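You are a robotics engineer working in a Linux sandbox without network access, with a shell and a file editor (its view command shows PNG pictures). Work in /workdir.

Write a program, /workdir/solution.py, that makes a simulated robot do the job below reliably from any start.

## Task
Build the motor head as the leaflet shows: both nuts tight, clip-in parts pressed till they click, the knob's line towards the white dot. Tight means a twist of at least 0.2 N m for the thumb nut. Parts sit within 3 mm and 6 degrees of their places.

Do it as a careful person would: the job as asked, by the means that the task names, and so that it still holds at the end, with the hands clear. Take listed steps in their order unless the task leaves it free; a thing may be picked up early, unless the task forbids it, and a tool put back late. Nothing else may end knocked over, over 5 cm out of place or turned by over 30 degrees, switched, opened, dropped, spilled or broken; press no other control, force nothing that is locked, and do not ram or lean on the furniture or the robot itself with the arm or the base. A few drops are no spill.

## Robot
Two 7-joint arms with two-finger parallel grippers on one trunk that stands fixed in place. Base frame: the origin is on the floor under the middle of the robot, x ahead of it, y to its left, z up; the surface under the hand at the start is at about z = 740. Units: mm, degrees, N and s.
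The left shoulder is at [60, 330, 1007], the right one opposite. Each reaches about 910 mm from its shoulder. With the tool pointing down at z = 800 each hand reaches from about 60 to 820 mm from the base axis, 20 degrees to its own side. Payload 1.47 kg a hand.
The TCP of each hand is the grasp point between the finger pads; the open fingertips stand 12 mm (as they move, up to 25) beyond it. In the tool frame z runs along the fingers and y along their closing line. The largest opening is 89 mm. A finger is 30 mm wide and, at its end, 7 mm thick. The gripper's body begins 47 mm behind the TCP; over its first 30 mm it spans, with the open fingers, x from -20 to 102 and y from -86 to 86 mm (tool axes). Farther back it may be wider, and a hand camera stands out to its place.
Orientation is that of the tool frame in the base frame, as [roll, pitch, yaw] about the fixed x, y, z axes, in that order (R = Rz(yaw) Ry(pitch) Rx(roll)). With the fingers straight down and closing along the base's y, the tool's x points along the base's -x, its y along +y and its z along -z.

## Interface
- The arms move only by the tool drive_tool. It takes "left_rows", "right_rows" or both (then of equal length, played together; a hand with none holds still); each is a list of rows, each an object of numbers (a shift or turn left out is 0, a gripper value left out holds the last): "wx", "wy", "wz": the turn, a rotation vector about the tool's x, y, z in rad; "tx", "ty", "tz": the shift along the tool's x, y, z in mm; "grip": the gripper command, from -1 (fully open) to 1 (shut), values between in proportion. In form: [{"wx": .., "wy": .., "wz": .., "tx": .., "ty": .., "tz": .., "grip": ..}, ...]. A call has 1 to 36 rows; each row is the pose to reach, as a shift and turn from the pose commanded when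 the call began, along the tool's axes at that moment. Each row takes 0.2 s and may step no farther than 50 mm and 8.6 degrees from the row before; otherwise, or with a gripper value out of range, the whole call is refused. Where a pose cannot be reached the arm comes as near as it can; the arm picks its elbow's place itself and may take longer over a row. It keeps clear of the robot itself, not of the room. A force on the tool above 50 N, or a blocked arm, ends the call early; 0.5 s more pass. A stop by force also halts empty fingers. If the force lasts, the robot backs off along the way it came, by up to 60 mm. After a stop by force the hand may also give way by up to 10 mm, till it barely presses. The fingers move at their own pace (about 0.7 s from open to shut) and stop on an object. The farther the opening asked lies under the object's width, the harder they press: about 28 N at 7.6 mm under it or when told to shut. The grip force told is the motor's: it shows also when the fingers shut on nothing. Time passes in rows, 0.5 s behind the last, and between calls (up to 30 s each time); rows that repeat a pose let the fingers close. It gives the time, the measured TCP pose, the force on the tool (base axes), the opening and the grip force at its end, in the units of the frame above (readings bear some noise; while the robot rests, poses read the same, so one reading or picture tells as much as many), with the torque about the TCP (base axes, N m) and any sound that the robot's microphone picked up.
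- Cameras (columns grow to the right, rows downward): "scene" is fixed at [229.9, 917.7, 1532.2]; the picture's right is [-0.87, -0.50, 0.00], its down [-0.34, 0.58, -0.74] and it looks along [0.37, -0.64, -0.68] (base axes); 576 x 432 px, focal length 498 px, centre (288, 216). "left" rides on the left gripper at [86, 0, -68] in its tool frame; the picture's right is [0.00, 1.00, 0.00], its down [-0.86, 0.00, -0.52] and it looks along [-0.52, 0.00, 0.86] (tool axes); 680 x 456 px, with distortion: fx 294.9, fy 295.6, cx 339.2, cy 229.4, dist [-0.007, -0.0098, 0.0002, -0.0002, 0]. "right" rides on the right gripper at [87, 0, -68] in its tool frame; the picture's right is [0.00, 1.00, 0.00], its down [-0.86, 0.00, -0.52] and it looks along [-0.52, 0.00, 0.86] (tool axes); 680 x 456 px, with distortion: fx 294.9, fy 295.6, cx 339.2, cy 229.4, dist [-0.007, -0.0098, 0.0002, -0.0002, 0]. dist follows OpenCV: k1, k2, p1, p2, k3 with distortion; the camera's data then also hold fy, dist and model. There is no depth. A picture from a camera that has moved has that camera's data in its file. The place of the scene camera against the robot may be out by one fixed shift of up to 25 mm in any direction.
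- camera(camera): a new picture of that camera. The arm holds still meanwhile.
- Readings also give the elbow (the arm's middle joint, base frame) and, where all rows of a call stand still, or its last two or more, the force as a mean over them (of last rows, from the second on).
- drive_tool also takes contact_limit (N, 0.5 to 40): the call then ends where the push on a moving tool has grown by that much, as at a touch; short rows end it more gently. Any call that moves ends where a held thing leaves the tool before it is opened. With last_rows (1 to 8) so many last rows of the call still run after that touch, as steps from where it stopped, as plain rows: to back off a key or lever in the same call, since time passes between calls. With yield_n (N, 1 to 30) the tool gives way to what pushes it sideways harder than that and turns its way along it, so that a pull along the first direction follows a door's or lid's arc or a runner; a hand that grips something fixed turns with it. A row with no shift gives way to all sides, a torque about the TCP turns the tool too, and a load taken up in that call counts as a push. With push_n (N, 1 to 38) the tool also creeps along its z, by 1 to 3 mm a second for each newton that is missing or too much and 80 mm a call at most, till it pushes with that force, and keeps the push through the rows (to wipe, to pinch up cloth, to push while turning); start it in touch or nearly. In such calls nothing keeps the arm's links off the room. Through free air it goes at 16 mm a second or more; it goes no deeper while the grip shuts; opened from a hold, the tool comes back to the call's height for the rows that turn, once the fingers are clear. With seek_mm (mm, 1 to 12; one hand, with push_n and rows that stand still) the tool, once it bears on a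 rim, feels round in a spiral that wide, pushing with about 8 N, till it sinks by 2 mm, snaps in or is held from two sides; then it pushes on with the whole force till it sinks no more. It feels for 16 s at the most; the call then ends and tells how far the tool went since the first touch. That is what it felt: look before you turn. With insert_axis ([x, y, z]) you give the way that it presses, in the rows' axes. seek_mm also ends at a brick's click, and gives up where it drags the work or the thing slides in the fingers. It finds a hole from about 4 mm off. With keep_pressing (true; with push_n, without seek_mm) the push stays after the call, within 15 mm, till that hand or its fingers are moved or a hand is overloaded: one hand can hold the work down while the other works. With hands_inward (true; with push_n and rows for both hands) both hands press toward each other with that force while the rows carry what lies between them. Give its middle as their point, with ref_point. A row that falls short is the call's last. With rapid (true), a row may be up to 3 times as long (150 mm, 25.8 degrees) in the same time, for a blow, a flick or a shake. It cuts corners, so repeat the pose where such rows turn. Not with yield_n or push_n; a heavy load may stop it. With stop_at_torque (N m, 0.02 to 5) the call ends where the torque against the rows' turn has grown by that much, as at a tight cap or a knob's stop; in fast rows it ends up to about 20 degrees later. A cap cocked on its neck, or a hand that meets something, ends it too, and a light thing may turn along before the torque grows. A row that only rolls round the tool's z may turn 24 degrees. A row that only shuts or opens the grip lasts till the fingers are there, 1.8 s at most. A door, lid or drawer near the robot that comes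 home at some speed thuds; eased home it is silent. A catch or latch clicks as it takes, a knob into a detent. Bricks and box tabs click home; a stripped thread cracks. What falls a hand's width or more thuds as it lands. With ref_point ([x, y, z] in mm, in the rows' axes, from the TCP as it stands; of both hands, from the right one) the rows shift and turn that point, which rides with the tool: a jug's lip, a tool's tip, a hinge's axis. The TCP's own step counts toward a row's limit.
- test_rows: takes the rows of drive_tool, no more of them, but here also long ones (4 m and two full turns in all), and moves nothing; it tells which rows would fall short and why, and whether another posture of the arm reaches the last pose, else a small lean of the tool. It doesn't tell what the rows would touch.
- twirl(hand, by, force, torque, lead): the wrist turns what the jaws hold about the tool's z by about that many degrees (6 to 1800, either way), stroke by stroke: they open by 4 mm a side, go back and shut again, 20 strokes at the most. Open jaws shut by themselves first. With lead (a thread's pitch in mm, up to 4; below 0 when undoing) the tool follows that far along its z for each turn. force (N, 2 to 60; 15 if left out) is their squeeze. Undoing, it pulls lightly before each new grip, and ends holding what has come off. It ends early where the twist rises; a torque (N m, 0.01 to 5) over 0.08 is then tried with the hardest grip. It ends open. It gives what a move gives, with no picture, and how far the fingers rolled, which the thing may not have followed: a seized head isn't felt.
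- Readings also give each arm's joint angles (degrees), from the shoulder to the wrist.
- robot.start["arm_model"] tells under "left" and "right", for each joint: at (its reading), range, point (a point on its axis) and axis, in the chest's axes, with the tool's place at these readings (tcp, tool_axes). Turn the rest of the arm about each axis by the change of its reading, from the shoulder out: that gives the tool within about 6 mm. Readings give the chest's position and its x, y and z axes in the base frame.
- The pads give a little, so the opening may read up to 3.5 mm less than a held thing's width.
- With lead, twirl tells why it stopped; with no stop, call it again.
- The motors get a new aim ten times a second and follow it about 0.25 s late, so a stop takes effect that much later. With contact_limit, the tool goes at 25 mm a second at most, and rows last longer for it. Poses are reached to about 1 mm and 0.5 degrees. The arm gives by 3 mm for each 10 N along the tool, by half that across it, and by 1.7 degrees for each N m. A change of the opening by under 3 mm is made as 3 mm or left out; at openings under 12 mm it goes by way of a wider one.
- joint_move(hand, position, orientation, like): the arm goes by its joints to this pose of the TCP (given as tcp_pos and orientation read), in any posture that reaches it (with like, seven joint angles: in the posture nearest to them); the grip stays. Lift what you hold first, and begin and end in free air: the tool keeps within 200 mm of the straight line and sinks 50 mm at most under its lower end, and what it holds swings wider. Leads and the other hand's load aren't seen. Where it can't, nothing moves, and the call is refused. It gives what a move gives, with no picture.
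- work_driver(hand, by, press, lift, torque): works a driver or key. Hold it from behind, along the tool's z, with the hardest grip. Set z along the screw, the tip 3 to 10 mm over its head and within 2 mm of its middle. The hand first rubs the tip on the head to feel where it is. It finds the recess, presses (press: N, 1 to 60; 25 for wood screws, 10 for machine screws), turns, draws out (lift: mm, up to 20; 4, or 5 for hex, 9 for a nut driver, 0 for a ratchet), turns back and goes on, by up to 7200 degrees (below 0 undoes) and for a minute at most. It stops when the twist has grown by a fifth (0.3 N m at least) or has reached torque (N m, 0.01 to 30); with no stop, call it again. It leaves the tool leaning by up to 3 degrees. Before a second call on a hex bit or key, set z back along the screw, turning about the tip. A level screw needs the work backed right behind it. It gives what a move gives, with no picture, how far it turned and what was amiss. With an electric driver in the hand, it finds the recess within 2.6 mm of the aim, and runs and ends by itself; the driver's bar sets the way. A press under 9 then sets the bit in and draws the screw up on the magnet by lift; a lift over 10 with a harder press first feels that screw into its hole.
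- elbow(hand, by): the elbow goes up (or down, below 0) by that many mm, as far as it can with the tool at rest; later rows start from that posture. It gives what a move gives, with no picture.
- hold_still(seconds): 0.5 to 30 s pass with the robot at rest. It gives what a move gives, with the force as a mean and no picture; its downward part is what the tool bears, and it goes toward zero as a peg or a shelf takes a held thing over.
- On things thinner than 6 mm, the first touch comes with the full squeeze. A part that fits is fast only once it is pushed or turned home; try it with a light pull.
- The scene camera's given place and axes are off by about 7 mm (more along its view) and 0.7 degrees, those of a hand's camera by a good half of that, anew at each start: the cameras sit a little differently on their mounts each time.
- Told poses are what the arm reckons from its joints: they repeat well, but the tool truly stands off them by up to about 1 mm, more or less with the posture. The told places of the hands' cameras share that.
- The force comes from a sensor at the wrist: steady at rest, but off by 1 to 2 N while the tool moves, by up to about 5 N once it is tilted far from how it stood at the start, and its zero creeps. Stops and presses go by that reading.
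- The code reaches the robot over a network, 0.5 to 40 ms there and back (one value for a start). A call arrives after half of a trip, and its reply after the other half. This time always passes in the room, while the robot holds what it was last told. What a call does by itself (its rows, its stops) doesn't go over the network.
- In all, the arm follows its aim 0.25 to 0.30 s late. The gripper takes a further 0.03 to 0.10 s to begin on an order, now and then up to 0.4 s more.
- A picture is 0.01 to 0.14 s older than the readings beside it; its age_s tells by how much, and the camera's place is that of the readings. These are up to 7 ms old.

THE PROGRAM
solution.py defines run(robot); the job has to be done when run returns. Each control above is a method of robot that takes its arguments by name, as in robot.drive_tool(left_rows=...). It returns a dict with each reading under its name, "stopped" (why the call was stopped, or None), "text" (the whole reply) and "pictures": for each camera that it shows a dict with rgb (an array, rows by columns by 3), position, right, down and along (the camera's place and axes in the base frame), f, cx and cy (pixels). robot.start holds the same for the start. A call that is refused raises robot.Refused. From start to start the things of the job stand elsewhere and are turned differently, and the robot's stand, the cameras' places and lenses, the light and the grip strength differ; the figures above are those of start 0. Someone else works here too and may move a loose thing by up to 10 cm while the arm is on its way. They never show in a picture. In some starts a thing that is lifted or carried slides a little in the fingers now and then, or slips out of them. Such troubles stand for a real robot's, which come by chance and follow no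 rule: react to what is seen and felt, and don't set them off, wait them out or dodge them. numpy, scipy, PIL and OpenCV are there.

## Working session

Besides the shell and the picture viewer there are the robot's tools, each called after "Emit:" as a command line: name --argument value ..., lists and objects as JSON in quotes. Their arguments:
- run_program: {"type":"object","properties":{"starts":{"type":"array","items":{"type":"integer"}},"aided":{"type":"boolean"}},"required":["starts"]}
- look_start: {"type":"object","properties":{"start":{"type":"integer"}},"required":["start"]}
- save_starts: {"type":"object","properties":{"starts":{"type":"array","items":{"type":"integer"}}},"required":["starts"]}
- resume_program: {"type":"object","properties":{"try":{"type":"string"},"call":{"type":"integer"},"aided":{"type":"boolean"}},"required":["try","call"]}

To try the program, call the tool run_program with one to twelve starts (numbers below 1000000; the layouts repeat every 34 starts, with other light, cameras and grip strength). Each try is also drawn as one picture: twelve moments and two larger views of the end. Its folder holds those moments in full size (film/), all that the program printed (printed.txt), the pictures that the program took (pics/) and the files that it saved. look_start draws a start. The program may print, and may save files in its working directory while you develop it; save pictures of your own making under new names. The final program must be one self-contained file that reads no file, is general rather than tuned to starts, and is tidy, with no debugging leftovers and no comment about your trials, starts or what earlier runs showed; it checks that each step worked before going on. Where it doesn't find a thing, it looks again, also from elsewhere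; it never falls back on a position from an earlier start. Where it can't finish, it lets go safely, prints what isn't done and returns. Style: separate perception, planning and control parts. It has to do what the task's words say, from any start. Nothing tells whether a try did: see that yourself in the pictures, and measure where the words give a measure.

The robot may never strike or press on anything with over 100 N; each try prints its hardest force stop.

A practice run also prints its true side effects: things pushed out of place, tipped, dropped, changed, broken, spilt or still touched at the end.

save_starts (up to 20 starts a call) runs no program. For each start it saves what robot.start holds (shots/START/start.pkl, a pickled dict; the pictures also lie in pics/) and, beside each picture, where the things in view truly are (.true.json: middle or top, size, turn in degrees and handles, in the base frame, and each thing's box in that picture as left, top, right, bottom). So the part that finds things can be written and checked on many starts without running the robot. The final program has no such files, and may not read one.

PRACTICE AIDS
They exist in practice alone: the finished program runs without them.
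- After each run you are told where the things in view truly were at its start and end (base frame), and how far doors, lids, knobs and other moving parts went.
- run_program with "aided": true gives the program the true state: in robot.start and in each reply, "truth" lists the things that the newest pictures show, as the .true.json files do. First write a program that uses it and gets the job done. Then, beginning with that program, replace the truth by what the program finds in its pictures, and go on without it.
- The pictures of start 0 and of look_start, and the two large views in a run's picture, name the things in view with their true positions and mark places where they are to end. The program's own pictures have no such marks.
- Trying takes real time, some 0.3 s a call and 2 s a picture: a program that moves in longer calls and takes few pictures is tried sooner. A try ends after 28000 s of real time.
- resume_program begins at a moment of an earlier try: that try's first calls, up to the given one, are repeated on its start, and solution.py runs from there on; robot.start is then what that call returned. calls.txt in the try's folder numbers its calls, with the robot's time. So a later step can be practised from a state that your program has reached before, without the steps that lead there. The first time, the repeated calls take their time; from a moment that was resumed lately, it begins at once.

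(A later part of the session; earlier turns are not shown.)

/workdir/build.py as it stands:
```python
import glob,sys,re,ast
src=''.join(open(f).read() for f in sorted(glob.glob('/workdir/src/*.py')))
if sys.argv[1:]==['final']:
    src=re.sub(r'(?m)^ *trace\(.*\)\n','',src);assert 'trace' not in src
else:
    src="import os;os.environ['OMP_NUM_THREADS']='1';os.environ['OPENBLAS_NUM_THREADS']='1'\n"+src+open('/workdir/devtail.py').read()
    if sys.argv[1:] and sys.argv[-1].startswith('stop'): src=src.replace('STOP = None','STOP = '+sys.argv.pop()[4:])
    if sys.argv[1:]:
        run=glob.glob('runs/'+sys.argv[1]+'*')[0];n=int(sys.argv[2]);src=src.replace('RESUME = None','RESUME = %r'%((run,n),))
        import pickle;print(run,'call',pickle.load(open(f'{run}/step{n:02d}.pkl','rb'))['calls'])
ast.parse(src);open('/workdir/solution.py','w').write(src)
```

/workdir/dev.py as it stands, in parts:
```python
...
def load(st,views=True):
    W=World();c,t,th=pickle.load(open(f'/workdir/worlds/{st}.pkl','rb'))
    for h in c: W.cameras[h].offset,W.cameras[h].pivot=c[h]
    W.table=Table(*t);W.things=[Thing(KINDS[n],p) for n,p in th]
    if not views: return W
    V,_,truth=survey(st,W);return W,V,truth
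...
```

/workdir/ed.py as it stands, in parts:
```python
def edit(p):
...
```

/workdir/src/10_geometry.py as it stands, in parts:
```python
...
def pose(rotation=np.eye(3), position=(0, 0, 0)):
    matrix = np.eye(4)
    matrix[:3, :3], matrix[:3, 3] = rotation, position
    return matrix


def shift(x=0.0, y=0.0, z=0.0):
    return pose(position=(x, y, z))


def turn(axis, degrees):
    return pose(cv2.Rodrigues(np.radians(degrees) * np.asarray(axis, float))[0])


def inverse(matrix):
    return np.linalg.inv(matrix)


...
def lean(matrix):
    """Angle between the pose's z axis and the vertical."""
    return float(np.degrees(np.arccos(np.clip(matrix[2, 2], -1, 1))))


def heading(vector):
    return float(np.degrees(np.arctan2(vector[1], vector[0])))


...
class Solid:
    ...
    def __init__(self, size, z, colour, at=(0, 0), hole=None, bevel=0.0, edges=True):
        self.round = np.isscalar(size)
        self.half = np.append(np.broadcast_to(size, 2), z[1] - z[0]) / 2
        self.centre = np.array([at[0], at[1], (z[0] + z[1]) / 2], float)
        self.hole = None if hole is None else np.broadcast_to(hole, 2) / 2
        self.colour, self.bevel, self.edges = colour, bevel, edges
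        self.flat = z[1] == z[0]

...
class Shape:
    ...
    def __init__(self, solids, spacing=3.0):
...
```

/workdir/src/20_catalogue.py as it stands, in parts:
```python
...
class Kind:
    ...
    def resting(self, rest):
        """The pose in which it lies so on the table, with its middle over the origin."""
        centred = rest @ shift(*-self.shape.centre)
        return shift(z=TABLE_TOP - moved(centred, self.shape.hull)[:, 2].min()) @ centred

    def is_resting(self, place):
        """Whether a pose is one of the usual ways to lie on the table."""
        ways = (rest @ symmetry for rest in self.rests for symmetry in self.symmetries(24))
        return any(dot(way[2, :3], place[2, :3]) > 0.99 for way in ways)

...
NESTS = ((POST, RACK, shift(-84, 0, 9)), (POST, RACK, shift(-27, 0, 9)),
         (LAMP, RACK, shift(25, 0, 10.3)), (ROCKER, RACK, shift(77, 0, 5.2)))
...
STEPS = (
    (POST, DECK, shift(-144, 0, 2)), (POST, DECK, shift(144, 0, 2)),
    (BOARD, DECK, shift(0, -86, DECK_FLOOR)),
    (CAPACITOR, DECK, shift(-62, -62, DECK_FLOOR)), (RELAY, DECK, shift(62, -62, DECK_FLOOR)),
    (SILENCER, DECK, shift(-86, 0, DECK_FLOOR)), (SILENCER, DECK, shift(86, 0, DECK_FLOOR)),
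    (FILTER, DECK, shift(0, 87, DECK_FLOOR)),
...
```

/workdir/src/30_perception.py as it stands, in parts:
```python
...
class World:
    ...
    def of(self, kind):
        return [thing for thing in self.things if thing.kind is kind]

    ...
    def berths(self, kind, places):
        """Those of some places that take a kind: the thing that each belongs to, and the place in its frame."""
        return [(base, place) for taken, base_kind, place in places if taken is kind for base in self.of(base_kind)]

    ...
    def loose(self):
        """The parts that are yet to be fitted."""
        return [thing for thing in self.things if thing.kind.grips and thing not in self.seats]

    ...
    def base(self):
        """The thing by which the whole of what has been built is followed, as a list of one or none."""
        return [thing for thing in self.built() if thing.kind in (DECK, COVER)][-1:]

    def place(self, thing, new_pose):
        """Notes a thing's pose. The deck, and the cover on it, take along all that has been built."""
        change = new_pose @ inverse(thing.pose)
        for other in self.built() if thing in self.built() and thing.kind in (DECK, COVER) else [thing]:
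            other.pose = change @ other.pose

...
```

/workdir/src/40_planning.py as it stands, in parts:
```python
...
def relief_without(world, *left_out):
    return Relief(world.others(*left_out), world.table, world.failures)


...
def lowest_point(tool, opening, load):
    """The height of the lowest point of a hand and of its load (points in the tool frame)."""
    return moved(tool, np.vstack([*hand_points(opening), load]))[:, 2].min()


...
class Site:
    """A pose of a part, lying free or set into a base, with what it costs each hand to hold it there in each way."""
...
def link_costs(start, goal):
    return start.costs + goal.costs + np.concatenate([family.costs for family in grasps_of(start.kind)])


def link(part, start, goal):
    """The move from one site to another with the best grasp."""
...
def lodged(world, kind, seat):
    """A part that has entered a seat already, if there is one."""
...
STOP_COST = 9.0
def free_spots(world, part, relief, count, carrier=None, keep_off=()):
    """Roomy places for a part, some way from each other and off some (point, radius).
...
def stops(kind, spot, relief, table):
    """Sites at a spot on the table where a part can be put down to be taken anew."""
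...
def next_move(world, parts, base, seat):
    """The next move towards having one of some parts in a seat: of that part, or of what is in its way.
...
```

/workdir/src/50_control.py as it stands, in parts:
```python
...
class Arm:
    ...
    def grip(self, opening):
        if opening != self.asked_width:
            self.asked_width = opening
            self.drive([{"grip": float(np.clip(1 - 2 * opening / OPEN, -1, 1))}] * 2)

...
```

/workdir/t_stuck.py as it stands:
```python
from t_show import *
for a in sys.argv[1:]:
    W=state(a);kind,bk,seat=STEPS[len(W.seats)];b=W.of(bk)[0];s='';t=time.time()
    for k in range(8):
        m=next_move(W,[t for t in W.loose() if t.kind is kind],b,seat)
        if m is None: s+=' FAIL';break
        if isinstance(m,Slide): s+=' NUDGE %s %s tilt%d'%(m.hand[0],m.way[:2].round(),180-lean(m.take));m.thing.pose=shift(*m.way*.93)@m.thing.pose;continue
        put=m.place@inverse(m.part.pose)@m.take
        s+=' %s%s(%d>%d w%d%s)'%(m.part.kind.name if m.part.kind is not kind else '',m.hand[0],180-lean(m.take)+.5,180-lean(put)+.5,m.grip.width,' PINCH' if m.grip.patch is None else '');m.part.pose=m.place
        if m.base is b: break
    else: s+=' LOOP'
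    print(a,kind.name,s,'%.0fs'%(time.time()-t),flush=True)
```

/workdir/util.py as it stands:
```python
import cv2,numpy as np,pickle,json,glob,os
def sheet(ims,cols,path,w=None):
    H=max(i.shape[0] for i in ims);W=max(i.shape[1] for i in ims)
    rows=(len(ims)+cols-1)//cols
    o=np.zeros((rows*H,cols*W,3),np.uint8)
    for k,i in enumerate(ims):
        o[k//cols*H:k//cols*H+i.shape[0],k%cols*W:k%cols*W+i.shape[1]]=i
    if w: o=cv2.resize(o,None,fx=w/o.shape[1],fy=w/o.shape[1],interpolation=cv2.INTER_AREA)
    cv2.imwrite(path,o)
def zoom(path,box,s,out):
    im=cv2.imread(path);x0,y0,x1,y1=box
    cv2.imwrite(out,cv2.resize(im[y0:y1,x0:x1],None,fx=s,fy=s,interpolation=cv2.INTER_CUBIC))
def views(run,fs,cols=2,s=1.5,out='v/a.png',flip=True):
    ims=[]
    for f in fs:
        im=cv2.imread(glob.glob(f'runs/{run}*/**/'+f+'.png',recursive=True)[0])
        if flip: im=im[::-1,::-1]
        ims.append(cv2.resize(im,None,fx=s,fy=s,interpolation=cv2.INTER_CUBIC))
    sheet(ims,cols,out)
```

View /workdir/v/a.png

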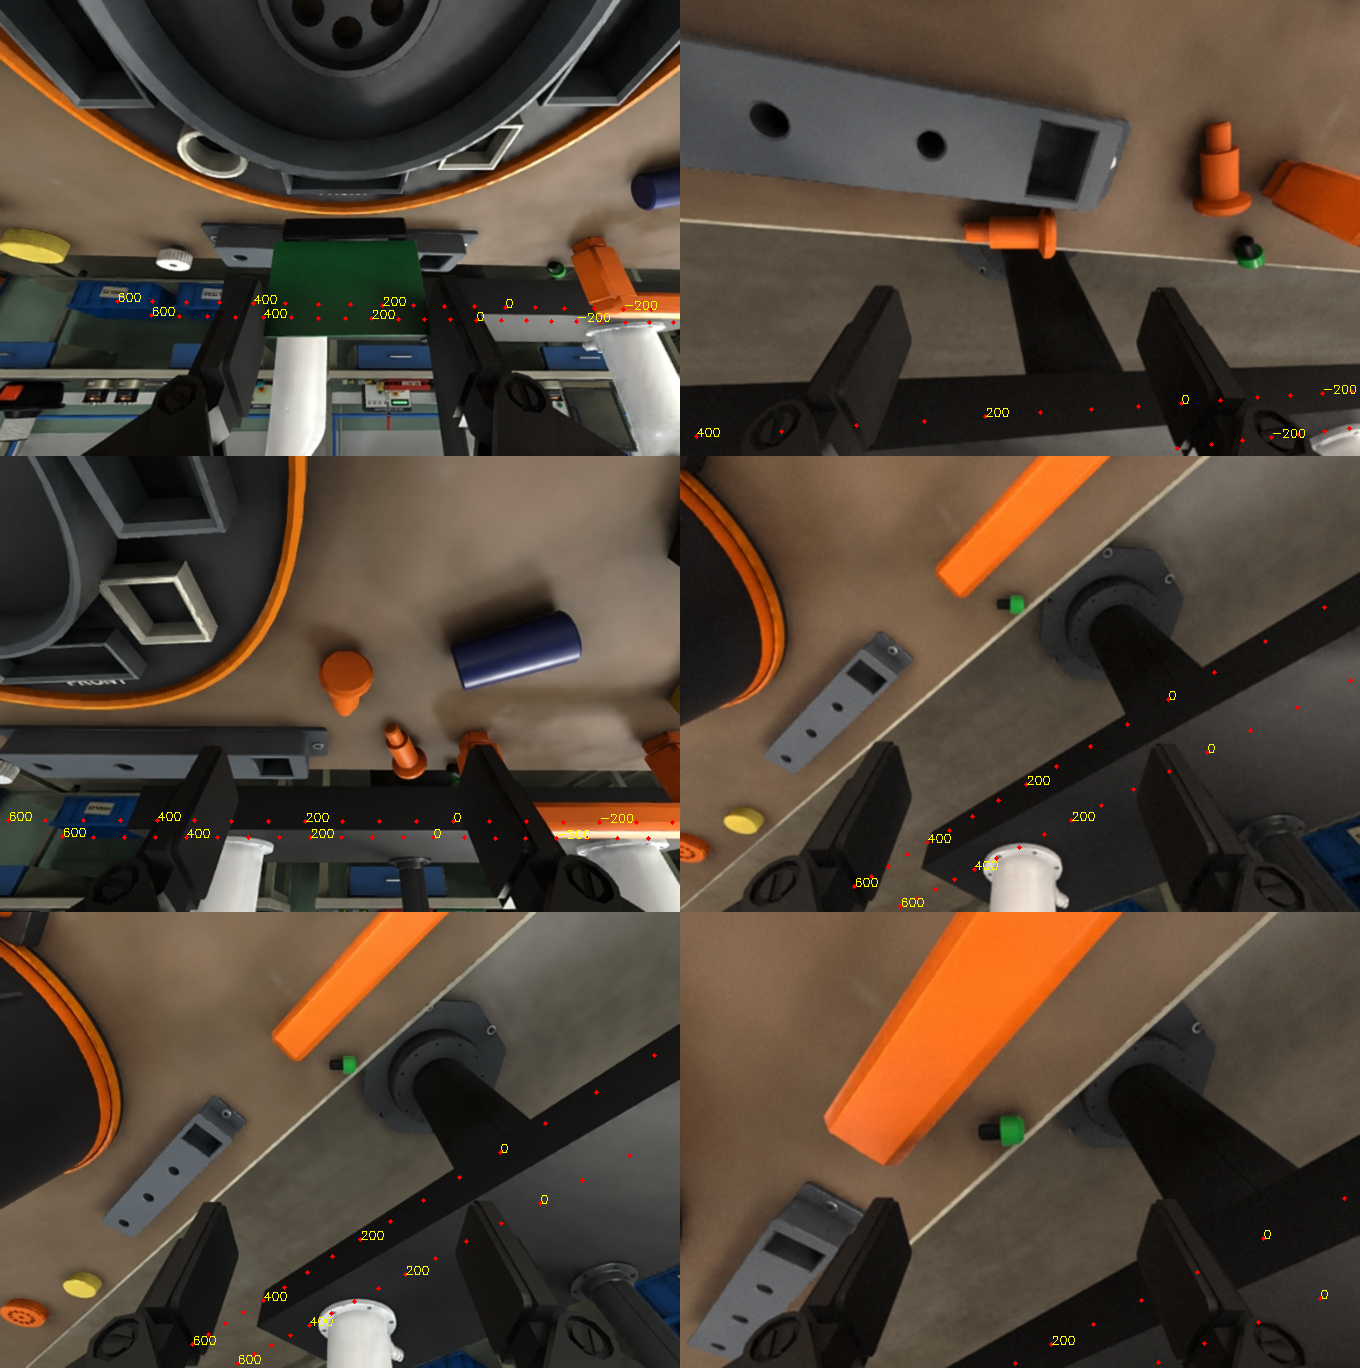

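```bash
cd /workdir && grep -n "^def \|^class \|^    def " src/10_geometry.py src/30_perception.py | cut -c1-150 | sed 's/src\/[0-9]*_[a-z]*.py://' | tr '\n' ';' | cut -c1-7000; echo; sed -n '/^class World/,$p' src/30_perception.py
```

```text
26:def pose(rotation=np.eye(3), position=(0, 0, 0)):;32:def shift(x=0.0, y=0.0, z=0.0):;36:def turn(axis, degrees):;40:def inverse(matrix):;44:def moved(matrix, points):;48:def unit(vectors):;52:def dot(a, b):;56:def rotation_vector(matrix):;60:def angle_between(a, b):;65:def distance(a, b):;69:def apart(a, b):;74:def lean(matrix):;79:def heading(vector):;83:def roll_pitch_yaw(matrix):;89:def between(a, b, share):;95:def twisted(matrix, twist, centre):;103:class Solid:;106:    def __init__(self, size, z, colour, at=(0, 0), hole=None, bevel=0.0, edges=True):;114:    def _across(self, local, half):;121:    def clearance(self, points):;129:    def _span(self, start, ray, half):;140:    def hit(self, start, ray):;152:    def _outline(self, half, spacing):;166:    def edge_samples(self, spacing):;187:    def surface_samples(self, spacing):;206:    def hull_points(self):;216:def spread(half, spacing):;222:class Shape:;225:    def __init__(self, solids, spacing=3.0):;253:    def _outside(solids, points, margin=0.0):;259:    def clearance(self, points):;262:    def hit(self, start, ray):;266:    def contours(self, eye):;11:def likelihoods():;32:def hue_saturation_value(image):;37:def label_colours(image, table_tone):;52:class Camera:;59:class View:;62:    def __init__(self, picture, camera, hand):;84:    def pose(self):;88:    def eye(self):;91:    def project(self, points):;95:    def pixels_of(self, local):;100:    def rays(self, low, high):;106:    def stage(self, things, table):;118:    def paint(self, thing):;137:    def cell(self, pixels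):;141:    def hidden(self, pixels, ranges, thing=None):;146:    def gain(self, colour, pixels):;151:    def sample(self, pixels):;157:class Table:;162:    def inset(self, points):;167:def ground_grid(low, high, spacing, height):;172:def find_table(views):;192:def find_edges(view, thing, reach):;233:def fit_edges(things, views, freedom=PLANAR, reaches=(3, 2, 1.5, 1, 1), camera_freedom=FIXED):;266:def calibrate_by_fingers(views):;280:    def mean_at(layer, samples):;291:def colour_samples(kind, count=160):;302:def colour_gain(kind, poses, views, count=160):;323:def colour_votes(kind, views, points):;334:def likely_spots(kind, views, low, high, count):;354:def sliding(stride):;359:def tumbling(stride):;364:def climb(kind, views, starts, moves):;366:    def nudged(poses, amounts):;381:def face_pointer(thing, views):;383:    def brightness(points):;405:class Finding:;414:    def quality(self):;419:    def weight(self):;423:    def credible(self):;427:    def sure(self):;431:def judge(thing, views, rare=False, freedom=PLANAR, reaches=(4, 3, 2, 1.5, 1)):;441:def heading_marks(kind):;447:def turned_to_marks(thing, views, margin):;454:def loosened(finding, views):;465:def overlap(thing, others):;471:def examine(kind, views, spot, rare):;491:def search(kind, views, others, low, high, places=(), count=5):;505:def search_aloft(kind, views, others, low, high):;522:def apparent_area(thing, view):;529:def outline_change(view, before, after):;540:class World:;543:    def __init__(self):;548:    def of(self, kind):;551:    def others(self, *left_out):;554:    def stage(self, views, *left_out):;558:    def berths(self, kind, places):;562:    def missing(self):;566:    def add(self, thing, views):;575:    def lose(self, thing):;579:    def find(self, kinds, views, strict=True):;590:    def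 calibrate(self, views, reaches):;595:    def survey(self, views):;614:    def loose(self):;618:    def built(self):;622:    def base(self):;626:    def place(self, thing, new_pose):;632:    def track(self, thing, views):;652:    def gone(self, view):;663:    def showing(self, thing, views):;668:    def review(self, views):;684:    def look_about(self, kind, views, spot, reach, *left_out):;697:    def refind(self, kind, views, spot):;703:    def reconsider(self, part, views):;713:    def seen_in_hand(self, part, view):;

class World:
    """What is known of the table and the things on it."""

    def __init__(self):
        self.cameras = {"left": Camera(), "right": Camera()}
        self.table, self.things, self.seats, self.lost = None, [], {}, []
        self.failures = []  # the hands and their poses that have led to setbacks in the present step

    def of(self, kind):
        return [thing for thing in self.things if thing.kind is kind]

    def others(self, *left_out):
        return [thing for thing in self.things if thing not in left_out]

    def stage(self, views, *left_out):
        for view in views:
            view.stage(self.others(*left_out), self.table)

    def berths(self, kind, places):
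        """Those of some places that take a kind: the thing that each belongs to, and the place in its frame."""
        return [(base, place) for taken, base_kind, place in places if taken is kind for base in self.of(base_kind)]

    def missing(self):
        wanted = LANDMARKS + SMALL_PARTS
        return [kind for k, kind in enumerate(wanted) if wanted[:k + 1].count(kind) > len(self.of(kind))]

    def add(self, thing, views):
        if thing.kind.reversible and lean(thing.pose) > 120:
            thing.pose = thing.pose @ thing.kind.reversal()
        found = [thing] + ([Thing(LEAFLET_FOOT, thing.pose @ FOOT_UNDER_LEAFLET)] if thing.kind is LEAFLET else [])
        self.things += found
        self.lost = self.lost if thing.kind in self.missing() else [t for t in self.lost if t.kind is not thing.kind]
        for view, new in itertools.product(views, found):
            view.paint(new)

    def lose(self, thing):
        self.things.remove(thing)
        self.lost.append(thing)

    def find(self, kinds, views, strict=True):
        """Looks for kinds all over the table and adds those that it finds."""
        self.stage(views)
        low, high = self.table.low, np.minimum(self.table.high, (FARTHEST, np.inf))
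        for kind in kinds:
            nests = [rack.pose @ place for rack, place in self.berths(kind, NESTS)]
            finding = search(kind, views, self.things, low, high, nests, 2 if kind.shape.radius > 100 else 5)
            trace("find", kind.name, finding)
            if finding and (finding.credible or not strict):
                self.add(finding.thing, views)

    def calibrate(self, views, reaches):
        self.stage(views)
        sharp = [thing for thing in self.things if thing.kind not in (LEAFLET, LEAFLET_FOOT, MOTOR)]
        fit_edges(sharp, views, PLANAR, reaches, np.diag([0.15, 0.15, 0.15, 0.008, 0.008, 0.008]))

    def survey(self, views):
        """Finds the table and all things, and how the cameras sit, from pictures of the whole table."""
        for camera in self.cameras.values():
            calibrate_by_fingers([view for view in views if view.camera is camera])
        self.things = []
        self.stage(views)
        self.table = find_table(views)
        self.find(LANDMARKS, views, strict=False)
        self.calibrate(views, (4, 3, 2, 1.5, 1))
        leaflets, self.things = self.of(LEAFLET), []
        self.stage(views)
        for leaflet in leaflets:
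            starts = [shift(x, y) @ leaflet.pose for x, y in itertools.product((-12, 12), (-24, 0, 24))]
            fits = [judge(Thing(LEAFLET, start), views, reaches=WIDE) for start in starts]
            self.add(max(fits, key=lambda f: f.support).thing, views)
        self.find(self.missing(), views)
        self.calibrate(views, (1.5, 1))
        self.review(views)

    def loose(self):
        """The parts that are yet to be fitted."""
        return [thing for thing in self.things if thing.kind.grips and thing not in self.seats]

    def built(self):
        """The deck and what has been fitted to it."""
        return [*self.of(DECK), *self.seats]

    def base(self):
        """The thing by which the whole of what has been built is followed, as a list of one or none."""
        return [thing for thing in self.built() if thing.kind in (DECK, COVER)][-1:]

    def place(self, thing, new_pose):
        """Notes a thing's pose. The deck, and the cover on it, take along all that has been built."""
        change = new_pose @ inverse(thing.pose)
        for other in self.built() if thing in self.built() and thing.kind in (DECK, COVER) else [thing]:
            other.pose = change @ other.pose

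    def track(self, thing, views):
        """Fits a thing to fresh pictures near its known place; False if they show that it isn't there."""
        self.stage(views, thing)
        kind = thing.kind
        usual = np.diag([3, 3, 0, 0, 0, 2 / kind.shape.radius if thing in self.loose() else 0.002])
        if kind is COVER and thing not in self.seats:
            thing.pose = turned_to_marks(thing, views, 1 / len(views))
        best = judge(Thing(kind, thing.pose), views, freedom=usual, reaches=(5, 3, 2, 1.5, 1, 1))
        if best.edges < 20:
            return True
        if best.support < 0.7:
            starts = thing.pose, climb(kind, views, [thing.pose], sliding(5))
            other = max((judge(Thing(kind, start), views, reaches=WIDE) for start in starts), key=lambda f: f.support)
            best = other if other.support > best.support + 0.08 else best
        trace("track", thing, best, views)
        if best.support + 0.05 * np.clip(best.quality, 0, 4) < (0.5 if apart(best.thing.centre, thing.centre) < 1.5 else 0.62):
            return False
        self.place(thing, best.thing.pose)
        return True

    def gone(self, view):
        """The things in whose places a picture shows the bare table."""
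        self.stage([view])
        gone = []
        for thing in self.base() + self.loose():
            core = ndimage.binary_erosion((view.owner == id(thing)) & (view.shown < TABLE), iterations=2)
            trace("gone", thing, core.sum(), view.bare[core].sum())
            if view.bare[core].sum() > max(0.35 * core.sum(), 0.08 * apparent_area(thing, view), 8):
                gone.append(thing)
        return gone

    def showing(self, thing, views):
        """The pictures that should show a good part of a thing."""
        self.stage(views, *(self.seats if thing.kind is DECK else ()))
        return [view for view in views if (view.owner == id(thing)).sum() > 0.25 * apparent_area(thing, view)]

    def review(self, views):
        """Checks all things against fresh pictures, and looks in them for those that have gone."""
        for base in self.base():
            seen, known = self.showing(base, views), base.pose
            if len(seen) > 1 and not self.track(base, seen):
                self.stage(seen, *self.built())
                starts = [shift(x, y) @ known for x, y in itertools.product(range(-80, 81, 40), repeat=2)]
                self.place(base, climb(base.kind, seen, starts, sliding(15)))
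                if not self.track(base, seen):
                    self.place(base, known)
        for thing in self.loose():
            seen = self.showing(thing, views)
            if len(seen) > 1 and not self.track(thing, seen):
                self.lose(thing)
        self.find(self.missing(), views)

    def look_about(self, kind, views, spot, reach, *left_out):
        """The best finding of a kind about a spot: on the table, in or over its seats, or on top of other things."""
        self.stage(views, *left_out)
        others, low, high = self.others(*left_out), spot[:2] - reach, spot[:2] + reach
        places = [base.pose @ shift(z=height) @ place for base, place in self.berths(kind, NESTS + STEPS)
                  for height in np.arange(0, kind.entry, 2) if apart(moved(base.pose, place[:3, 3]), spot) < 1.5 * reach]
        best = search(kind, views, others, low, high, places)
        if best is None or not best.sure or left_out and best.support < 0.8:
            aloft = search_aloft(kind, views, others, low, high)
            best = aloft if best is None or aloft and aloft.weight > 1.1 * best.weight else best
        trace("refind", kind.name, best, views)
        return best if best and best.credible else None

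    def refind(self, kind, views, spot):
        """Looks for a missing kind about a spot."""
        best = self.look_about(kind, views, spot, 170)
        if best:
            self.add(best.thing, views)

    def reconsider(self, part, views):
        """Looks afresh for a part whose pose is in doubt, and takes what is found if that explains the pictures better."""
        kind = part.kind
        best = self.look_about(kind, views, part.centre, kind.shape.radius + 20, part)
        known = judge(Thing(kind, part.pose), views, freedom=0.01 * PLANAR, reaches=(1.5, 1))
        trace("known", known.weight, known.support, best and best.weight)
        if best and best.weight > 1.08 * known.weight:
            alike = [best.thing.pose] + [best.thing.pose @ kind.reversal()] * (kind.reversible or kind.tight)
            part.pose = max(alike, key=lambda other: dot(other[:3, 2], part.pose[:3, 2] if kind.tight else Z))

    def seen_in_hand(self, part, view):
        """The part as a picture shows it between the fingers, where it can only slide and turn in the pads' plane."""
        self.stage([view], part)
        kind, closing = part.kind, view.hand.pose[:3, 1]
        across = unit(np.cross(closing, part.centre - view.eye))
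        axes = np.kron(np.eye(2), np.stack([across, closing, np.cross(across, closing)], 1))
        freedom = axes @ np.diag([2, 0.4, 2 * (kind.shape.radius > 60), 0.004, 0.05, 0.004])
        if kind.order == 1 and kind.grips[0].headings > 1:
            freedom[3:, 5] = 0.05 * part.pose[:3, 2]
        moves = (axes * (2, 0, 0, 0, 0.2, 0)).T[[0, 4]]
        slid = climb(kind, [view], twisted(part.pose, np.array([(0, 0), (0, 1), (0, -1)]) @ moves, part.centre), moves)
        kept = judge(Thing(kind, part.pose), [view], freedom=freedom)
        other = max((judge(Thing(kind, start), [view], freedom=1.5 * freedom, reaches=WIDE)
                     for start in (part.pose, slid)), key=lambda f: f.support)
        trace("hand", part, kept, other, view)
        return other if other.support > kept.support + 0.15 and other.gain > kept.gain else kept
```

```bash
cd /workdir && cat ed.py && sed -n 72,100p src/10_geometry.py && ./py - <<'E'
from ed import edit
rep,cut=edit('10')
rep('''def roll_pitch_yaw(matrix):''','''def levelled(matrix):
    """The upright pose with the same position and heading."""
    return shift(*matrix[:3, 3]) @ turn(Z, heading(matrix[:3, 0]))


def roll_pitch_yaw(matrix):''')
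rep,cut=edit('40')
rep('''    def __init__(self, kind, place, relief, base=None, penalty=0.0):
        self.kind, self.pose, self.base = kind, place, base
''','''    def __init__(self, kind, place, relief, base=None, penalty=0.0, fall=0.0):
        self.kind, self.pose, self.base, self.fall = kind, place, base, fall
''')
rep('''allowed = 0.0 if screwed else max(self.entry - 4, 0)''','''allowed = 0.0 if screwed else max(self.entry - 4, self.fall)''')
rep('''def stops(kind, spot, relief, table):
    """Sites at a spot on the table where a part can be put down to be taken anew."""''','''def stops(kind, spot, relief, table, fall=0.0):
    """Sites at a spot on the table where a part can be put down, or let fall a little, to be taken anew."""''')
rep('''penalty=0 if standing else 2)''','''penalty=0 if standing else 2, fall=fall)''')
rep('''STOP_COST = 9.0
''','''STOP_COST = 9.0
NEST_PLAY = 7.0  # how far a part may lean as it is set into the rack
''')
rep('''    sites = [Site(kind, rack.pose @ nest, relief, rack, STOP_COST) for rack, nest in world.berths(kind, NESTS)
             if lodged(world, kind, rack.pose @ nest) is None]
''','''    sites = [Site(kind, rack.pose @ nest @ turn(X, tilt), relief, rack, STOP_COST + abs(tilt))
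             for rack, nest in world.berths(kind, NESTS) if lodged(world, kind, rack.pose @ nest) is None
             for tilt in (0, NEST_PLAY, -NEST_PLAY)]
''')
rep('''def blockers(world, part, base, seat):''','''def plan_toppling(world, part):
    """A move that turns a part more upright, and lets it go a little above the table; None if there is none."""
    relief = relief_without(world, part)
    start = Site(part.kind, part.pose, relief)
    sites = [site for spot in free_spots(world, part, relief, 3) for site in stops(part.kind, spot, relief, world.table, 14)
             if lean(site.pose) < lean(part.pose) - 30]
    costs = [link_costs(start, site).min() for site in sites]
    return link(part, start, sites[np.argmin(costs)]) if np.isfinite(costs).any() else None


def blockers(world, part, base, seat):''')
rep('''    clearing = (move for''','''    toppling = (plan_toppling(world, part) for part in parts if not part.kind.is_resting(part.pose))
    clearing = (move for''')
rep('righting, direct, clearing, freeing','righting, direct, toppling, clearing, freeing')
rep,cut=edit('60')
rep('''arm.part, part.pose = None, base.pose @ seat
''','''arm.part, part.pose = None, base.pose @ levelled(seat)
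''')
E
cat t_rest.py; timeout 500 ./py t_stuck.py 69
```

```text
def edit(p):
    import glob
    p=glob.glob('/workdir/src/%s*'%p)[0] if p[0].isdigit() else p
    def rep(a,b):
        s=open(p).read();assert s.count(a)==1,(a,s.count(a));open(p,'w').write(s.replace(a,b))
    def cut(a,b,new):
        s=open(p).read();assert s.count(a)==1,(a,s.count(a));i=s.index(a);j=s.index(b,i+1) if b else len(s);open(p,'w').write(s[:i]+new+s[j:])
    return rep,cut


def lean(matrix):
    """Angle between the pose's z axis and the vertical."""
    return float(np.degrees(np.arccos(np.clip(matrix[2, 2], -1, 1))))


def heading(vector):
    return float(np.degrees(np.arctan2(vector[1], vector[0])))


def roll_pitch_yaw(matrix):
    yaw = heading(matrix[:3, 0])
    rest = turn(Z, -yaw) @ matrix
    return [heading((rest[1, 1], -rest[1, 2])), heading((rest[0, 0], -rest[2, 0])), yaw]


def between(a, b, share):
    """The pose a given share of the way from a to b."""
    spin = cv2.Rodrigues(rotation_vector(inverse(a) @ b) * share)[0]
    return pose(a[:3, :3] @ spin, a[:3, 3] + share * (b[:3, 3] - a[:3, 3]))


def twisted(matrix, twist, centre):
    """Poses after small shifts and turns (rad) about centres, all in the outer frame."""
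    change = np.tile(np.eye(4), twist.shape[:-1] + (1, 1))
    spin = Rotation.from_rotvec(twist[..., 3:].reshape(-1, 3)).as_matrix().reshape(twist.shape[:-1] + (3, 3))
    change[..., :3, :3], change[..., :3, 3] = spin, centre + twist[..., :3] - dot(spin, centre[..., None, :])
    return change @ matrix
from dev import *
W=load(36,False)
for n,(kind,bk,seat) in enumerate(STEPS):
    b=W.of(bk)[0];p=[t for t in W.loose() if t.kind is kind][0]
    if n%2==int(sys.argv[1]) and kind is not STEPS[n-1][0] and (len(sys.argv)<3 or kind.name in sys.argv):
      spot=free_spots(W,p,relief_without(W,p),1)[0]
      for r in kind.rests[1:]+kind.rare_rests:
        p.pose=shift(*spot[:2])@turn(Z,40)@kind.resting(r);t=time.time();LOG.clear()
        m=plan_transfer(W,p,b,seat);print(kind.name,'lean %.0f'%lean(r),r[2,:3].round(1),'direct' if m and not LOG else LOG and LOG[-1][2],'%.0fs'%(time.time()-t),flush=True)
    p.pose=b.pose@seat;W.seats[p]=seat
69 pilot lens  l(0>0 w22) l(0>84 w14) l(23>30 w14) 55s
```

```bash
cd /workdir && cat > t_rest.py <<'E'
from dev import *
W=load(36,False)
for n,(kind,bk,seat) in enumerate(STEPS):
    b=W.of(bk)[0];p=[t for t in W.loose() if t.kind is kind][0]
    if kind is not STEPS[n-1][0] and kind.name in sys.argv:
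      spot=free_spots(W,p,relief_without(W,p),1)[0]
      for r in kind.rare_rests:
        p.pose=shift(*spot[:2])@turn(Z,40)@kind.resting(r);t=time.time();s=''
        for k in range(6):
            m=next_move(W,[p],b,seat)
            if m is None: s+=' FAIL';break
            if isinstance(m,Slide): s+=' NUDGE';break
            put=m.place@inverse(m.part.pose)@m.take
            s+=' %s%s(%d>%d w%d lean%d fall%.0f)'%(m.part.kind.name if m.part.kind is not kind else '',m.hand[0],180-lean(m.take)+.5,180-lean(put)+.5,m.grip.width,lean(m.place)+.5,740-lowest_point(put,m.grip.width,np.zeros((0,3))));m.part.pose=m.place
            if m.base is b: break
        print(kind.name,'lean %.0f'%lean(r),s,'%.0fs'%(time.time()-t),flush=True)
    p.pose=b.pose@seat;W.seats[p]=seat
E
(timeout 570 ./py t_rest.py 'thumb nut' 'pilot lens' 'vent cap' > /tmp/k/r1.txt 2>&1 &) ; timeout 570 ./py t_rest.py 'speed board' rocker handle; cat /tmp/k/r1.txt
```

```text
speed board lean 95  handler(0>0 w20 lean90 fall-3) l(5>5 w60 lean95 fall-4) l(20>75 w60 lean0 fall17) l(0>0 w68 lean0 fall-22) 416s
thumb nut lean 180  r(60>30 w27 lean90 fall2) r(0>0 w27 lean90 fall-3) r(60>30 w27 lean0 fall-2) l(0>0 w27 lean0 fall-142) 80s
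thumb nut lean 90  l(0>0 w27 lean90 fall-3) l(60>30 w27 lean0 fall-2) l(0>0 w27 lean0 fall-142) 39s
pilot lens lean 180  l(60>30 w14 lean90 fall9) l(0>90 w14 lean0 fall-93) 59s
vent cap lean 180  l(60>30 w59 lean90 fall-12) l(60>30 w59 lean0 fall-141) 10s
vent cap lean 90  l(30>60 w59 lean0 fall-142) 2s
```

```bash
cd /workdir && ./py build.py && nohup sh -c "timeout 900 ./py t_rest.py rocker handle 'motor mount' silencer 'exhaust filter'; for s in \$(seq 69 101); do timeout 600 ./py t_kin.py \$s || echo \$s TIMEOUT; done" > /tmp/k/a.txt 2>&1 &
```

```text
(no output)
```

Emit:
run_program --starts '[35,37,50,52,53,56]' --aided true

```text
start 35: the program ran to its end; ended at 2247 s after 1037 calls; force stops 0; side effects: none; picture: runs/033_start35/film.png
truly, at the start (base frame, mm): head deck middle [669.0, 90.0, 818.0], turned 93.0 degrees; motor gasket middle [827.0, -338.0, 745.0], turned 117.0 degrees; built motor middle [750.0, -175.0, 796.0], turned -82.0 degrees; motor mount middle [693.0, -365.0, 747.0], turned -82.0 degrees; exhaust filter middle [621.0, -440.0, 770.0], turned -103.0 degrees; head cover middle [690.0, 433.0, 814.0], turned -82.0 degrees; air filter pad middle [509.0, 305.0, 747.0], turned -100.0 degrees; silencer block middle [492.0, -337.0, 773.0], turned 51.0 degrees; silencer block middle [580.0, -343.0, 773.0], turned 31.0 degrees; cord post middle [437.0, 347.0, 749.0], turned -25.0 degrees; cord post middle [458.0, 243.0, 749.0], turned -156.0 degrees; speed board middle [630.0, -260.0, 748.0], turned 86.0 degrees; round capacitor middle [595.0, -137.0, 751.0], turned 5.0 degrees; square relay middle [530.0, -245.0, 751.0], turned -2.0 degrees; thumb nut middle [495.0, 373.0, 749.0], turned -70.0 degrees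; thumb nut middle [551.0, -187.0, 749.0], turned -36.0 degrees
truly, at the end (base frame, mm): head deck middle [631.0, 105.0, 818.0], turned 95.0 degrees; built motor middle [631.0, 106.0, 814.0], turned -85.0 degrees; head cover middle [631.0, 106.0, 822.0], turned 96.0 degrees; cord post middle [617.0, 248.0, 765.0], turned 171.0 degrees; thumb nut middle [564.0, 160.0, 889.0], turned 100.0 degrees; thumb nut middle [576.0, 38.0, 889.0], turned 176.0 degrees; red rocker middle [695.0, 70.0, 878.0], turned 95.0 degrees; pilot lens middle [709.0, 113.0, 880.0], turned 153.0 degrees; speed knob middle [684.0, 155.0, 889.0], turned 95.0 degrees; air grille middle [631.0, 106.0, 894.0], turned -90.0 degrees; clip-in handle middle [631.0, 106.0, 904.0], turned -84.0 degrees
Setback: the gasket lies off its place.
left 0

start 37: the program ran to its end; ended at 2613 s after 1176 calls; force stops 0; side effects: none; picture: runs/033_start37/film.png
truly, at the start (base frame, mm): head deck middle [645.0, 216.0, 818.0], turned 91.0 degrees; motor gasket middle [732.0, -265.0, 745.0], turned -180.0 degrees; built motor middle [697.0, -102.0, 796.0], turned -83.0 degrees; motor mount middle [595.0, -243.0, 747.0], turned 145.0 degrees; exhaust filter middle [603.0, -366.0, 770.0], turned -120.0 degrees; head cover middle [706.0, 575.0, 814.0], turned 97.0 degrees; air filter pad middle [425.0, 421.0, 747.0], turned 79.0 degrees; silencer block middle [448.0, -265.0, 773.0], turned 96.0 degrees; silencer block middle [482.0, -167.0, 773.0], turned 124.0 degrees; cord post middle [394.0, 232.0, 749.0], turned 65.0 degrees; cord post middle [480.0, 385.0, 749.0], turned 87.0 degrees; speed board middle [537.0, -58.0, 748.0], turned 41.0 degrees; round capacitor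 middle [472.0, 30.0, 751.0], turned -47.0 degrees; square relay middle [481.0, 250.0, 751.0], turned -100.0 degrees; thumb nut middle [526.0, 517.0, 749.0], turned -30.0 degrees; thumb nut middle [549.0, -174.0, 749.0], turned -5.0 degrees
truly, at the end (base frame, mm): head deck middle [644.0, 216.0, 818.0], turned 91.0 degrees; head cover middle [645.0, 217.0, 822.0], turned 91.0 degrees; cord post middle [647.0, 72.0, 765.0], turned -133.0 degrees; thumb nut middle [582.0, 276.0, 889.0], turned -93.0 degrees; thumb nut middle [584.0, 154.0, 889.0], turned 106.0 degrees; red rocker middle [706.0, 176.0, 878.0], turned 91.0 degrees; pilot lens middle [723.0, 218.0, 880.0], turned -88.0 degrees; speed knob middle [702.0, 262.0, 889.0], turned 92.0 degrees; air grille middle [645.0, 217.0, 894.0], turned 14.0 degrees; clip-in handle middle [645.0, 217.0, 904.0], turned 91.0 degrees
Setback: the speed board isn't where it was.
Setback: the motor mount isn't seated.
left 0

start 50: the program ran to its end; ended at 2040 s after 952 calls; force stops 0; side effects: none; picture: runs/033_start50/film.png
truly, at the start (base frame, mm): head deck middle [628.0, 185.0, 818.0], turned -93.0 degrees; motor gasket middle [698.0, -253.0, 745.0], turned -97.0 degrees; built motor middle [700.0, -75.0, 796.0], turned -82.0 degrees; motor mount middle [634.0, -368.0, 747.0], turned -7.0 degrees; exhaust filter middle [836.0, -80.0, 770.0], turned -118.0 degrees; head cover middle [635.0, 493.0, 814.0], turned -93.0 degrees; air filter pad middle [417.0, 578.0, 747.0], turned -132.0 degrees; silencer block middle [566.0, -235.0, 773.0], turned -24.0 degrees; silencer block middle [517.0, -165.0, 773.0], turned 125.0 degrees; cord post middle [432.0, 44.0, 749.0],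 turned -3.0 degrees; cord post middle [593.0, -65.0, 749.0], turned -177.0 degrees; speed board middle [527.0, -75.0, 748.0], turned -21.0 degrees; round capacitor middle [543.0, -15.0, 763.0], turned -93.0 degrees; square relay middle [503.0, -319.0, 751.0], turned -126.0 degrees; thumb nut middle [400.0, 357.0, 749.0], turned 8.0 degrees; thumb nut middle [396.0, -60.0, 749.0], turned 178.0 degrees
truly, at the end (base frame, mm): head deck middle [629.0, 187.0, 818.0], turned -94.0 degrees; motor gasket middle [698.0, -253.0, 745.0], turned -97.0 degrees; built motor middle [700.0, -75.0, 796.0], turned -82.0 degrees; motor mount middle [634.0, -368.0, 747.0], turned -7.0 degrees; exhaust filter middle [836.0, -80.0, 770.0], turned -118.0 degrees; head cover middle [666.0, 536.0, 814.0], turned -93.0 degrees; air filter pad middle [417.0, 578.0, 747.0], turned -132.0 degrees; silencer block middle [616.0, 272.0, 844.0], turned -93.0 degrees; silencer block middle [633.0, 272.0, 785.0], turned 86.0 degrees; cord post middle [638.0, 330.0, 765.0], turned -153.0 degrees; cord post middle [620.0, 43.0, 765.0], turned 147.0 degrees; speed board middle [543.0, 192.0, 776.0], turned -93.0 degrees; round capacitor middle [571.0, 252.0, 771.0], turned 61.0 degrees; square relay middle [563.0, 128.0, 764.0], turned -94.0 degrees; thumb nut middle [400.0, 357.0, 749.0], turned 8.0 degrees; thumb nut middle [396.0, -60.0, 749.0], turned 178.0 degrees
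Setback: the fingers didn't close on the speed board.
Setback: the fingers didn't close on the speed board.
Setback: the cover has been moved.
Setback: the speed board has shifted in the fingers.
Setback: the speed board slipped out of the fingers.
Setback: the silencer isn't seated.
Setback: the silencer has been moved.
Setback: the silencer slipped out of the fingers.
Setback: the left hand met something on its way down.
Setback: the left hand met something on its way down.
Setback: the silencer slipped out of the fingers.
Setback: the left hand met something on its way down.
Setback: the left hand met something on its way down.
Setback: the left hand met something on its way down.
Setback: the left hand met something on its way down.
Setback: the left hand met something on its way down.
Setback: the silencer slipped out of the fingers.
left 15

start 52: the program ran to its end; ended at 1810 s after 847 calls; force stops 0; side effects: mh relay on the floor; picture: runs/033_start52/film.png
truly, at the start (base frame, mm): head deck middle [656.0, 280.0, 818.0], turned -90.0 degrees; motor gasket middle [766.0, -243.0, 745.0], turned -99.0 degrees; built motor middle [748.0, 22.0, 796.0], turned -80.0 degrees; motor mount middle [901.0, -111.0, 747.0], turned 128.0 degrees; exhaust filter middle [582.0, 52.0, 770.0], turned 127.0 degrees; head cover middle [786.0, 668.0, 814.0], turned -25.0 degrees; air filter pad middle [513.0, 541.0, 747.0], turned 169.0 degrees; silencer block middle [610.0, -28.0, 773.0], turned -92.0 degrees; silencer block middle [603.0, -129.0, 773.0], turned -143.0 degrees; cord post middle [480.0, 364.0, 772.0], turned -90.0 degrees; cord post middle [458.0, 473.0, 749.0], turned 70.0 degrees; speed board middle [712.0, -117.0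, 748.0], turned 86.0 degrees; round capacitor middle [645.0, -208.0, 751.0], turned 83.0 degrees; square relay middle [818.0, 217.0, 751.0], turned -154.0 degrees; thumb nut middle [585.0, 542.0, 749.0], turned -81.0 degrees; thumb nut middle [452.0, 109.0, 749.0], turned -33.0 degrees
truly, at the end (base frame, mm): head deck middle [656.0, 280.0, 818.0], turned -90.0 degrees; motor gasket middle [766.0, -243.0, 745.0], turned -99.0 degrees; built motor middle [748.0, 22.0, 796.0], turned -80.0 degrees; motor mount middle [901.0, -111.0, 747.0], turned 128.0 degrees; exhaust filter middle [582.0, 52.0, 770.0], turned 127.0 degrees; head cover middle [786.0, 668.0, 814.0], turned -25.0 degrees; air filter pad middle [513.0, 541.0, 747.0], turned 169.0 degrees; silencer block middle [610.0, -28.0, 773.0], turned -92.0 degrees; silencer block middle [603.0, -129.0, 773.0], turned -143.0 degrees; cord post middle [656.0, 424.0, 765.0], turned -75.0 degrees; cord post middle [656.0, 136.0, 765.0], turned 105.0 degrees; speed board middle [570.0, 280.0, 776.0], turned -90.0 degrees; round capacitor middle [594.0, 342.0, 771.0], turned 179.0 degrees; square relay middle [269.0, 272.0, 11.0], turned 93.0 degrees; thumb nut middle [585.0, 542.0, 749.0], turned -81.0 degrees; thumb nut middle [452.0, 109.0, 749.0], turned -33.0 degrees
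Setback: the relay is upside down.
Setback: the left arm can't come down there.
Setback: the relay slipped out of the fingers.
Setback: the relay wasn't found.
Setback: the relay wasn't found.
Setback: the relay has been moved.
Setback: the relay has been moved.
Setback: the relay isn't where it was.
Setback: the relay isn't where it was.
Setback: the relay wasn't found.
Setback: the relay isn't where it was.
Setback: the relay isn't where it was.
left 16

start 53: the program ran to its end; ended at 4289 s after 1882 calls; force stops 1, the hardest at 50 N; side effects: none; picture: runs/033_start53/film.png
truly, at the start (base frame, mm): head deck middle [617.0, 181.0, 818.0], turned -87.0 degrees; motor gasket middle [839.0, -293.0, 745.0], turned -16.0 degrees; built motor middle [631.0, -88.0, 796.0], turned -84.0 degrees; motor mount middle [446.0, -272.0, 747.0], turned 18.0 degrees; exhaust filter middle [530.0, -212.0, 770.0], turned 11.0 degrees; head cover middle [620.0, 599.0, 814.0], turned -165.0 degrees; air filter pad middle [416.0, 416.0, 747.0], turned 15.0 degrees; silencer block middle [600.0, -272.0, 773.0], turned 1.0 degrees; silencer block middle [694.0, -207.0, 773.0], turned 63.0 degrees; cord post middle [429.0, 479.0, 749.0], turned -120.0 degrees; cord post middle [398.0, 251.0, 749.0], turned 86.0 degrees; speed board middle [384.0, -59.0, 748.0], turned 89.0 degrees; round capacitor middle [860.0, -75.0, 751.0], turned 106.0 degrees; square relay middle [425.0, 12.0, 751.0], turned -99.0 degrees; thumb nut middle [411.0, 337.0, 749.0], turned -119.0 degrees; thumb nut middle [765.0, -149.0, 749.0], turned -179.0 degrees
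truly, at the end (base frame, mm): head deck middle [615.0, 183.0, 818.0], turned -88.0 degrees; head cover middle [615.0, 183.0, 822.0], turned -88.0 degrees; cord post middle [620.0, 39.0, 765.0], turned 152.0 degrees; cord post middle [610.0, 327.0, 765.0], turned -118.0 degrees; thumb nut middle [674.0, 246.0, 889.0], turned 172.0 degrees; thumb nut middle [678.0, 124.0, 889.0], turned 21.0 degrees; red rocker middle [553.0, 222.0, 878.0], turned 93.0 degrees; pilot lens middle [537.0, 180.0, 880.0], turned -180.0 degrees; speed knob middle [559.0, 136.0, 890.0], turned -86.0 degrees; air grille middle [615.0, 183.0, 894.0], turned 18.0 degrees; clip-in handle middle [615.0, 183.0, 904.0], turned 93.0 degrees
Setback: the speed board slipped out of the fingers.
Setback: the relay is upside down.
Setback: the silencer didn't go into its place.
Setback: the gasket has slid in the fingers.
Setback: the cover has slid in the fingers.
Setback: the cover has slid in the fingers.
Setback: the cover didn't go into its place.
Setback: the rocker isn't seated.
Setback: the rocker slipped out of the fingers.
Setback: the rocker didn't come to lie as planned.
Setback: the knob lies off its place.
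Setback: the air filter pad slipped out of the fingers.
left 0

start 56: the program ran to its end; ended at 3294 s after 1556 calls; force stops 0; side effects: none; picture: runs/033_start56/film.png
truly, at the start (base frame, mm): head deck middle [612.0, 94.0, 818.0], turned -90.0 degrees; motor gasket middle [705.0, -320.0, 745.0], turned -90.0 degrees; built motor middle [700.0, -175.0, 796.0], turned -82.0 degrees; motor mount middle [725.0, -413.0, 747.0], turned 172.0 degrees; exhaust filter middle [429.0, -352.0, 770.0], turned 107.0 degrees; head cover middle [674.0, 473.0, 814.0], turned 87.0 degrees; air filter pad middle [484.0, 319.0, 747.0], turned 52.0 degrees; silencer block middle [518.0, -338.0, 773.0], turned 83.0 degrees; silencer block middle [506.0, -122.0, 773.0], turned -178.0 degrees; cord post middle [589.0, -140.0, 749.0], turned 49.0 degrees; cord post middle [452.0, -54.0, 749.0], turned 57.0 degrees; speed board middle [810.0, -383.0, 748.0], turned 172.0 degrees; round capacitor middle [390.0, 76.0, 751.0], turned -177.0 degrees; square relay middle [595.0, -228.0, 751.0], turned 88.0 degrees; thumb nut middle [391.0, 201.0, 749.0], turned 175.0 degrees; thumb nut middle [385.0, -161.0, 749.0], turned -51.0 degrees
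truly, at the end (base frame, mm): head deck middle [610.0, 95.0, 818.0], turned -90.0 degrees; head cover middle [611.0, 96.0, 822.0], turned -91.0 degrees; cord post middle [609.0, -49.0, 765.0], turned 164.0 degrees; cord post middle [611.0, 239.0, 765.0], turned 149.0 degrees; thumb nut middle [672.0, 156.0, 889.0], turned -179.0 degrees; thumb nut middle [671.0, 34.0, 889.0], turned -154.0 degrees; red rocker middle [551.0, 139.0, 878.0], turned 89.0 degrees; pilot lens middle [533.0, 97.0, 880.0], turned 158.0 degrees; speed knob middle [552.0, 53.0, 889.0], turned -90.0 degrees; air grille middle [611.0, 96.0, 894.0], turned 161.0 degrees; clip-in handle middle [611.0, 96.0, 904.0], turned 90.0 degrees
Setback: the speed board has shifted in the fingers.
Setback: the speed board slipped out of the fingers.
Setback: the relay slipped out of the fingers.
Setback: the motor mount isn't seated.
Setback: the motor mount isn't seated.
Setback: the cover didn't go into its place.
Setback: the cover has slid in the fingers.
Setback: the cover didn't go into its place.
Setback: the cover didn't go into its place.
Setback: the knob has slid in the fingers.
left 0
```

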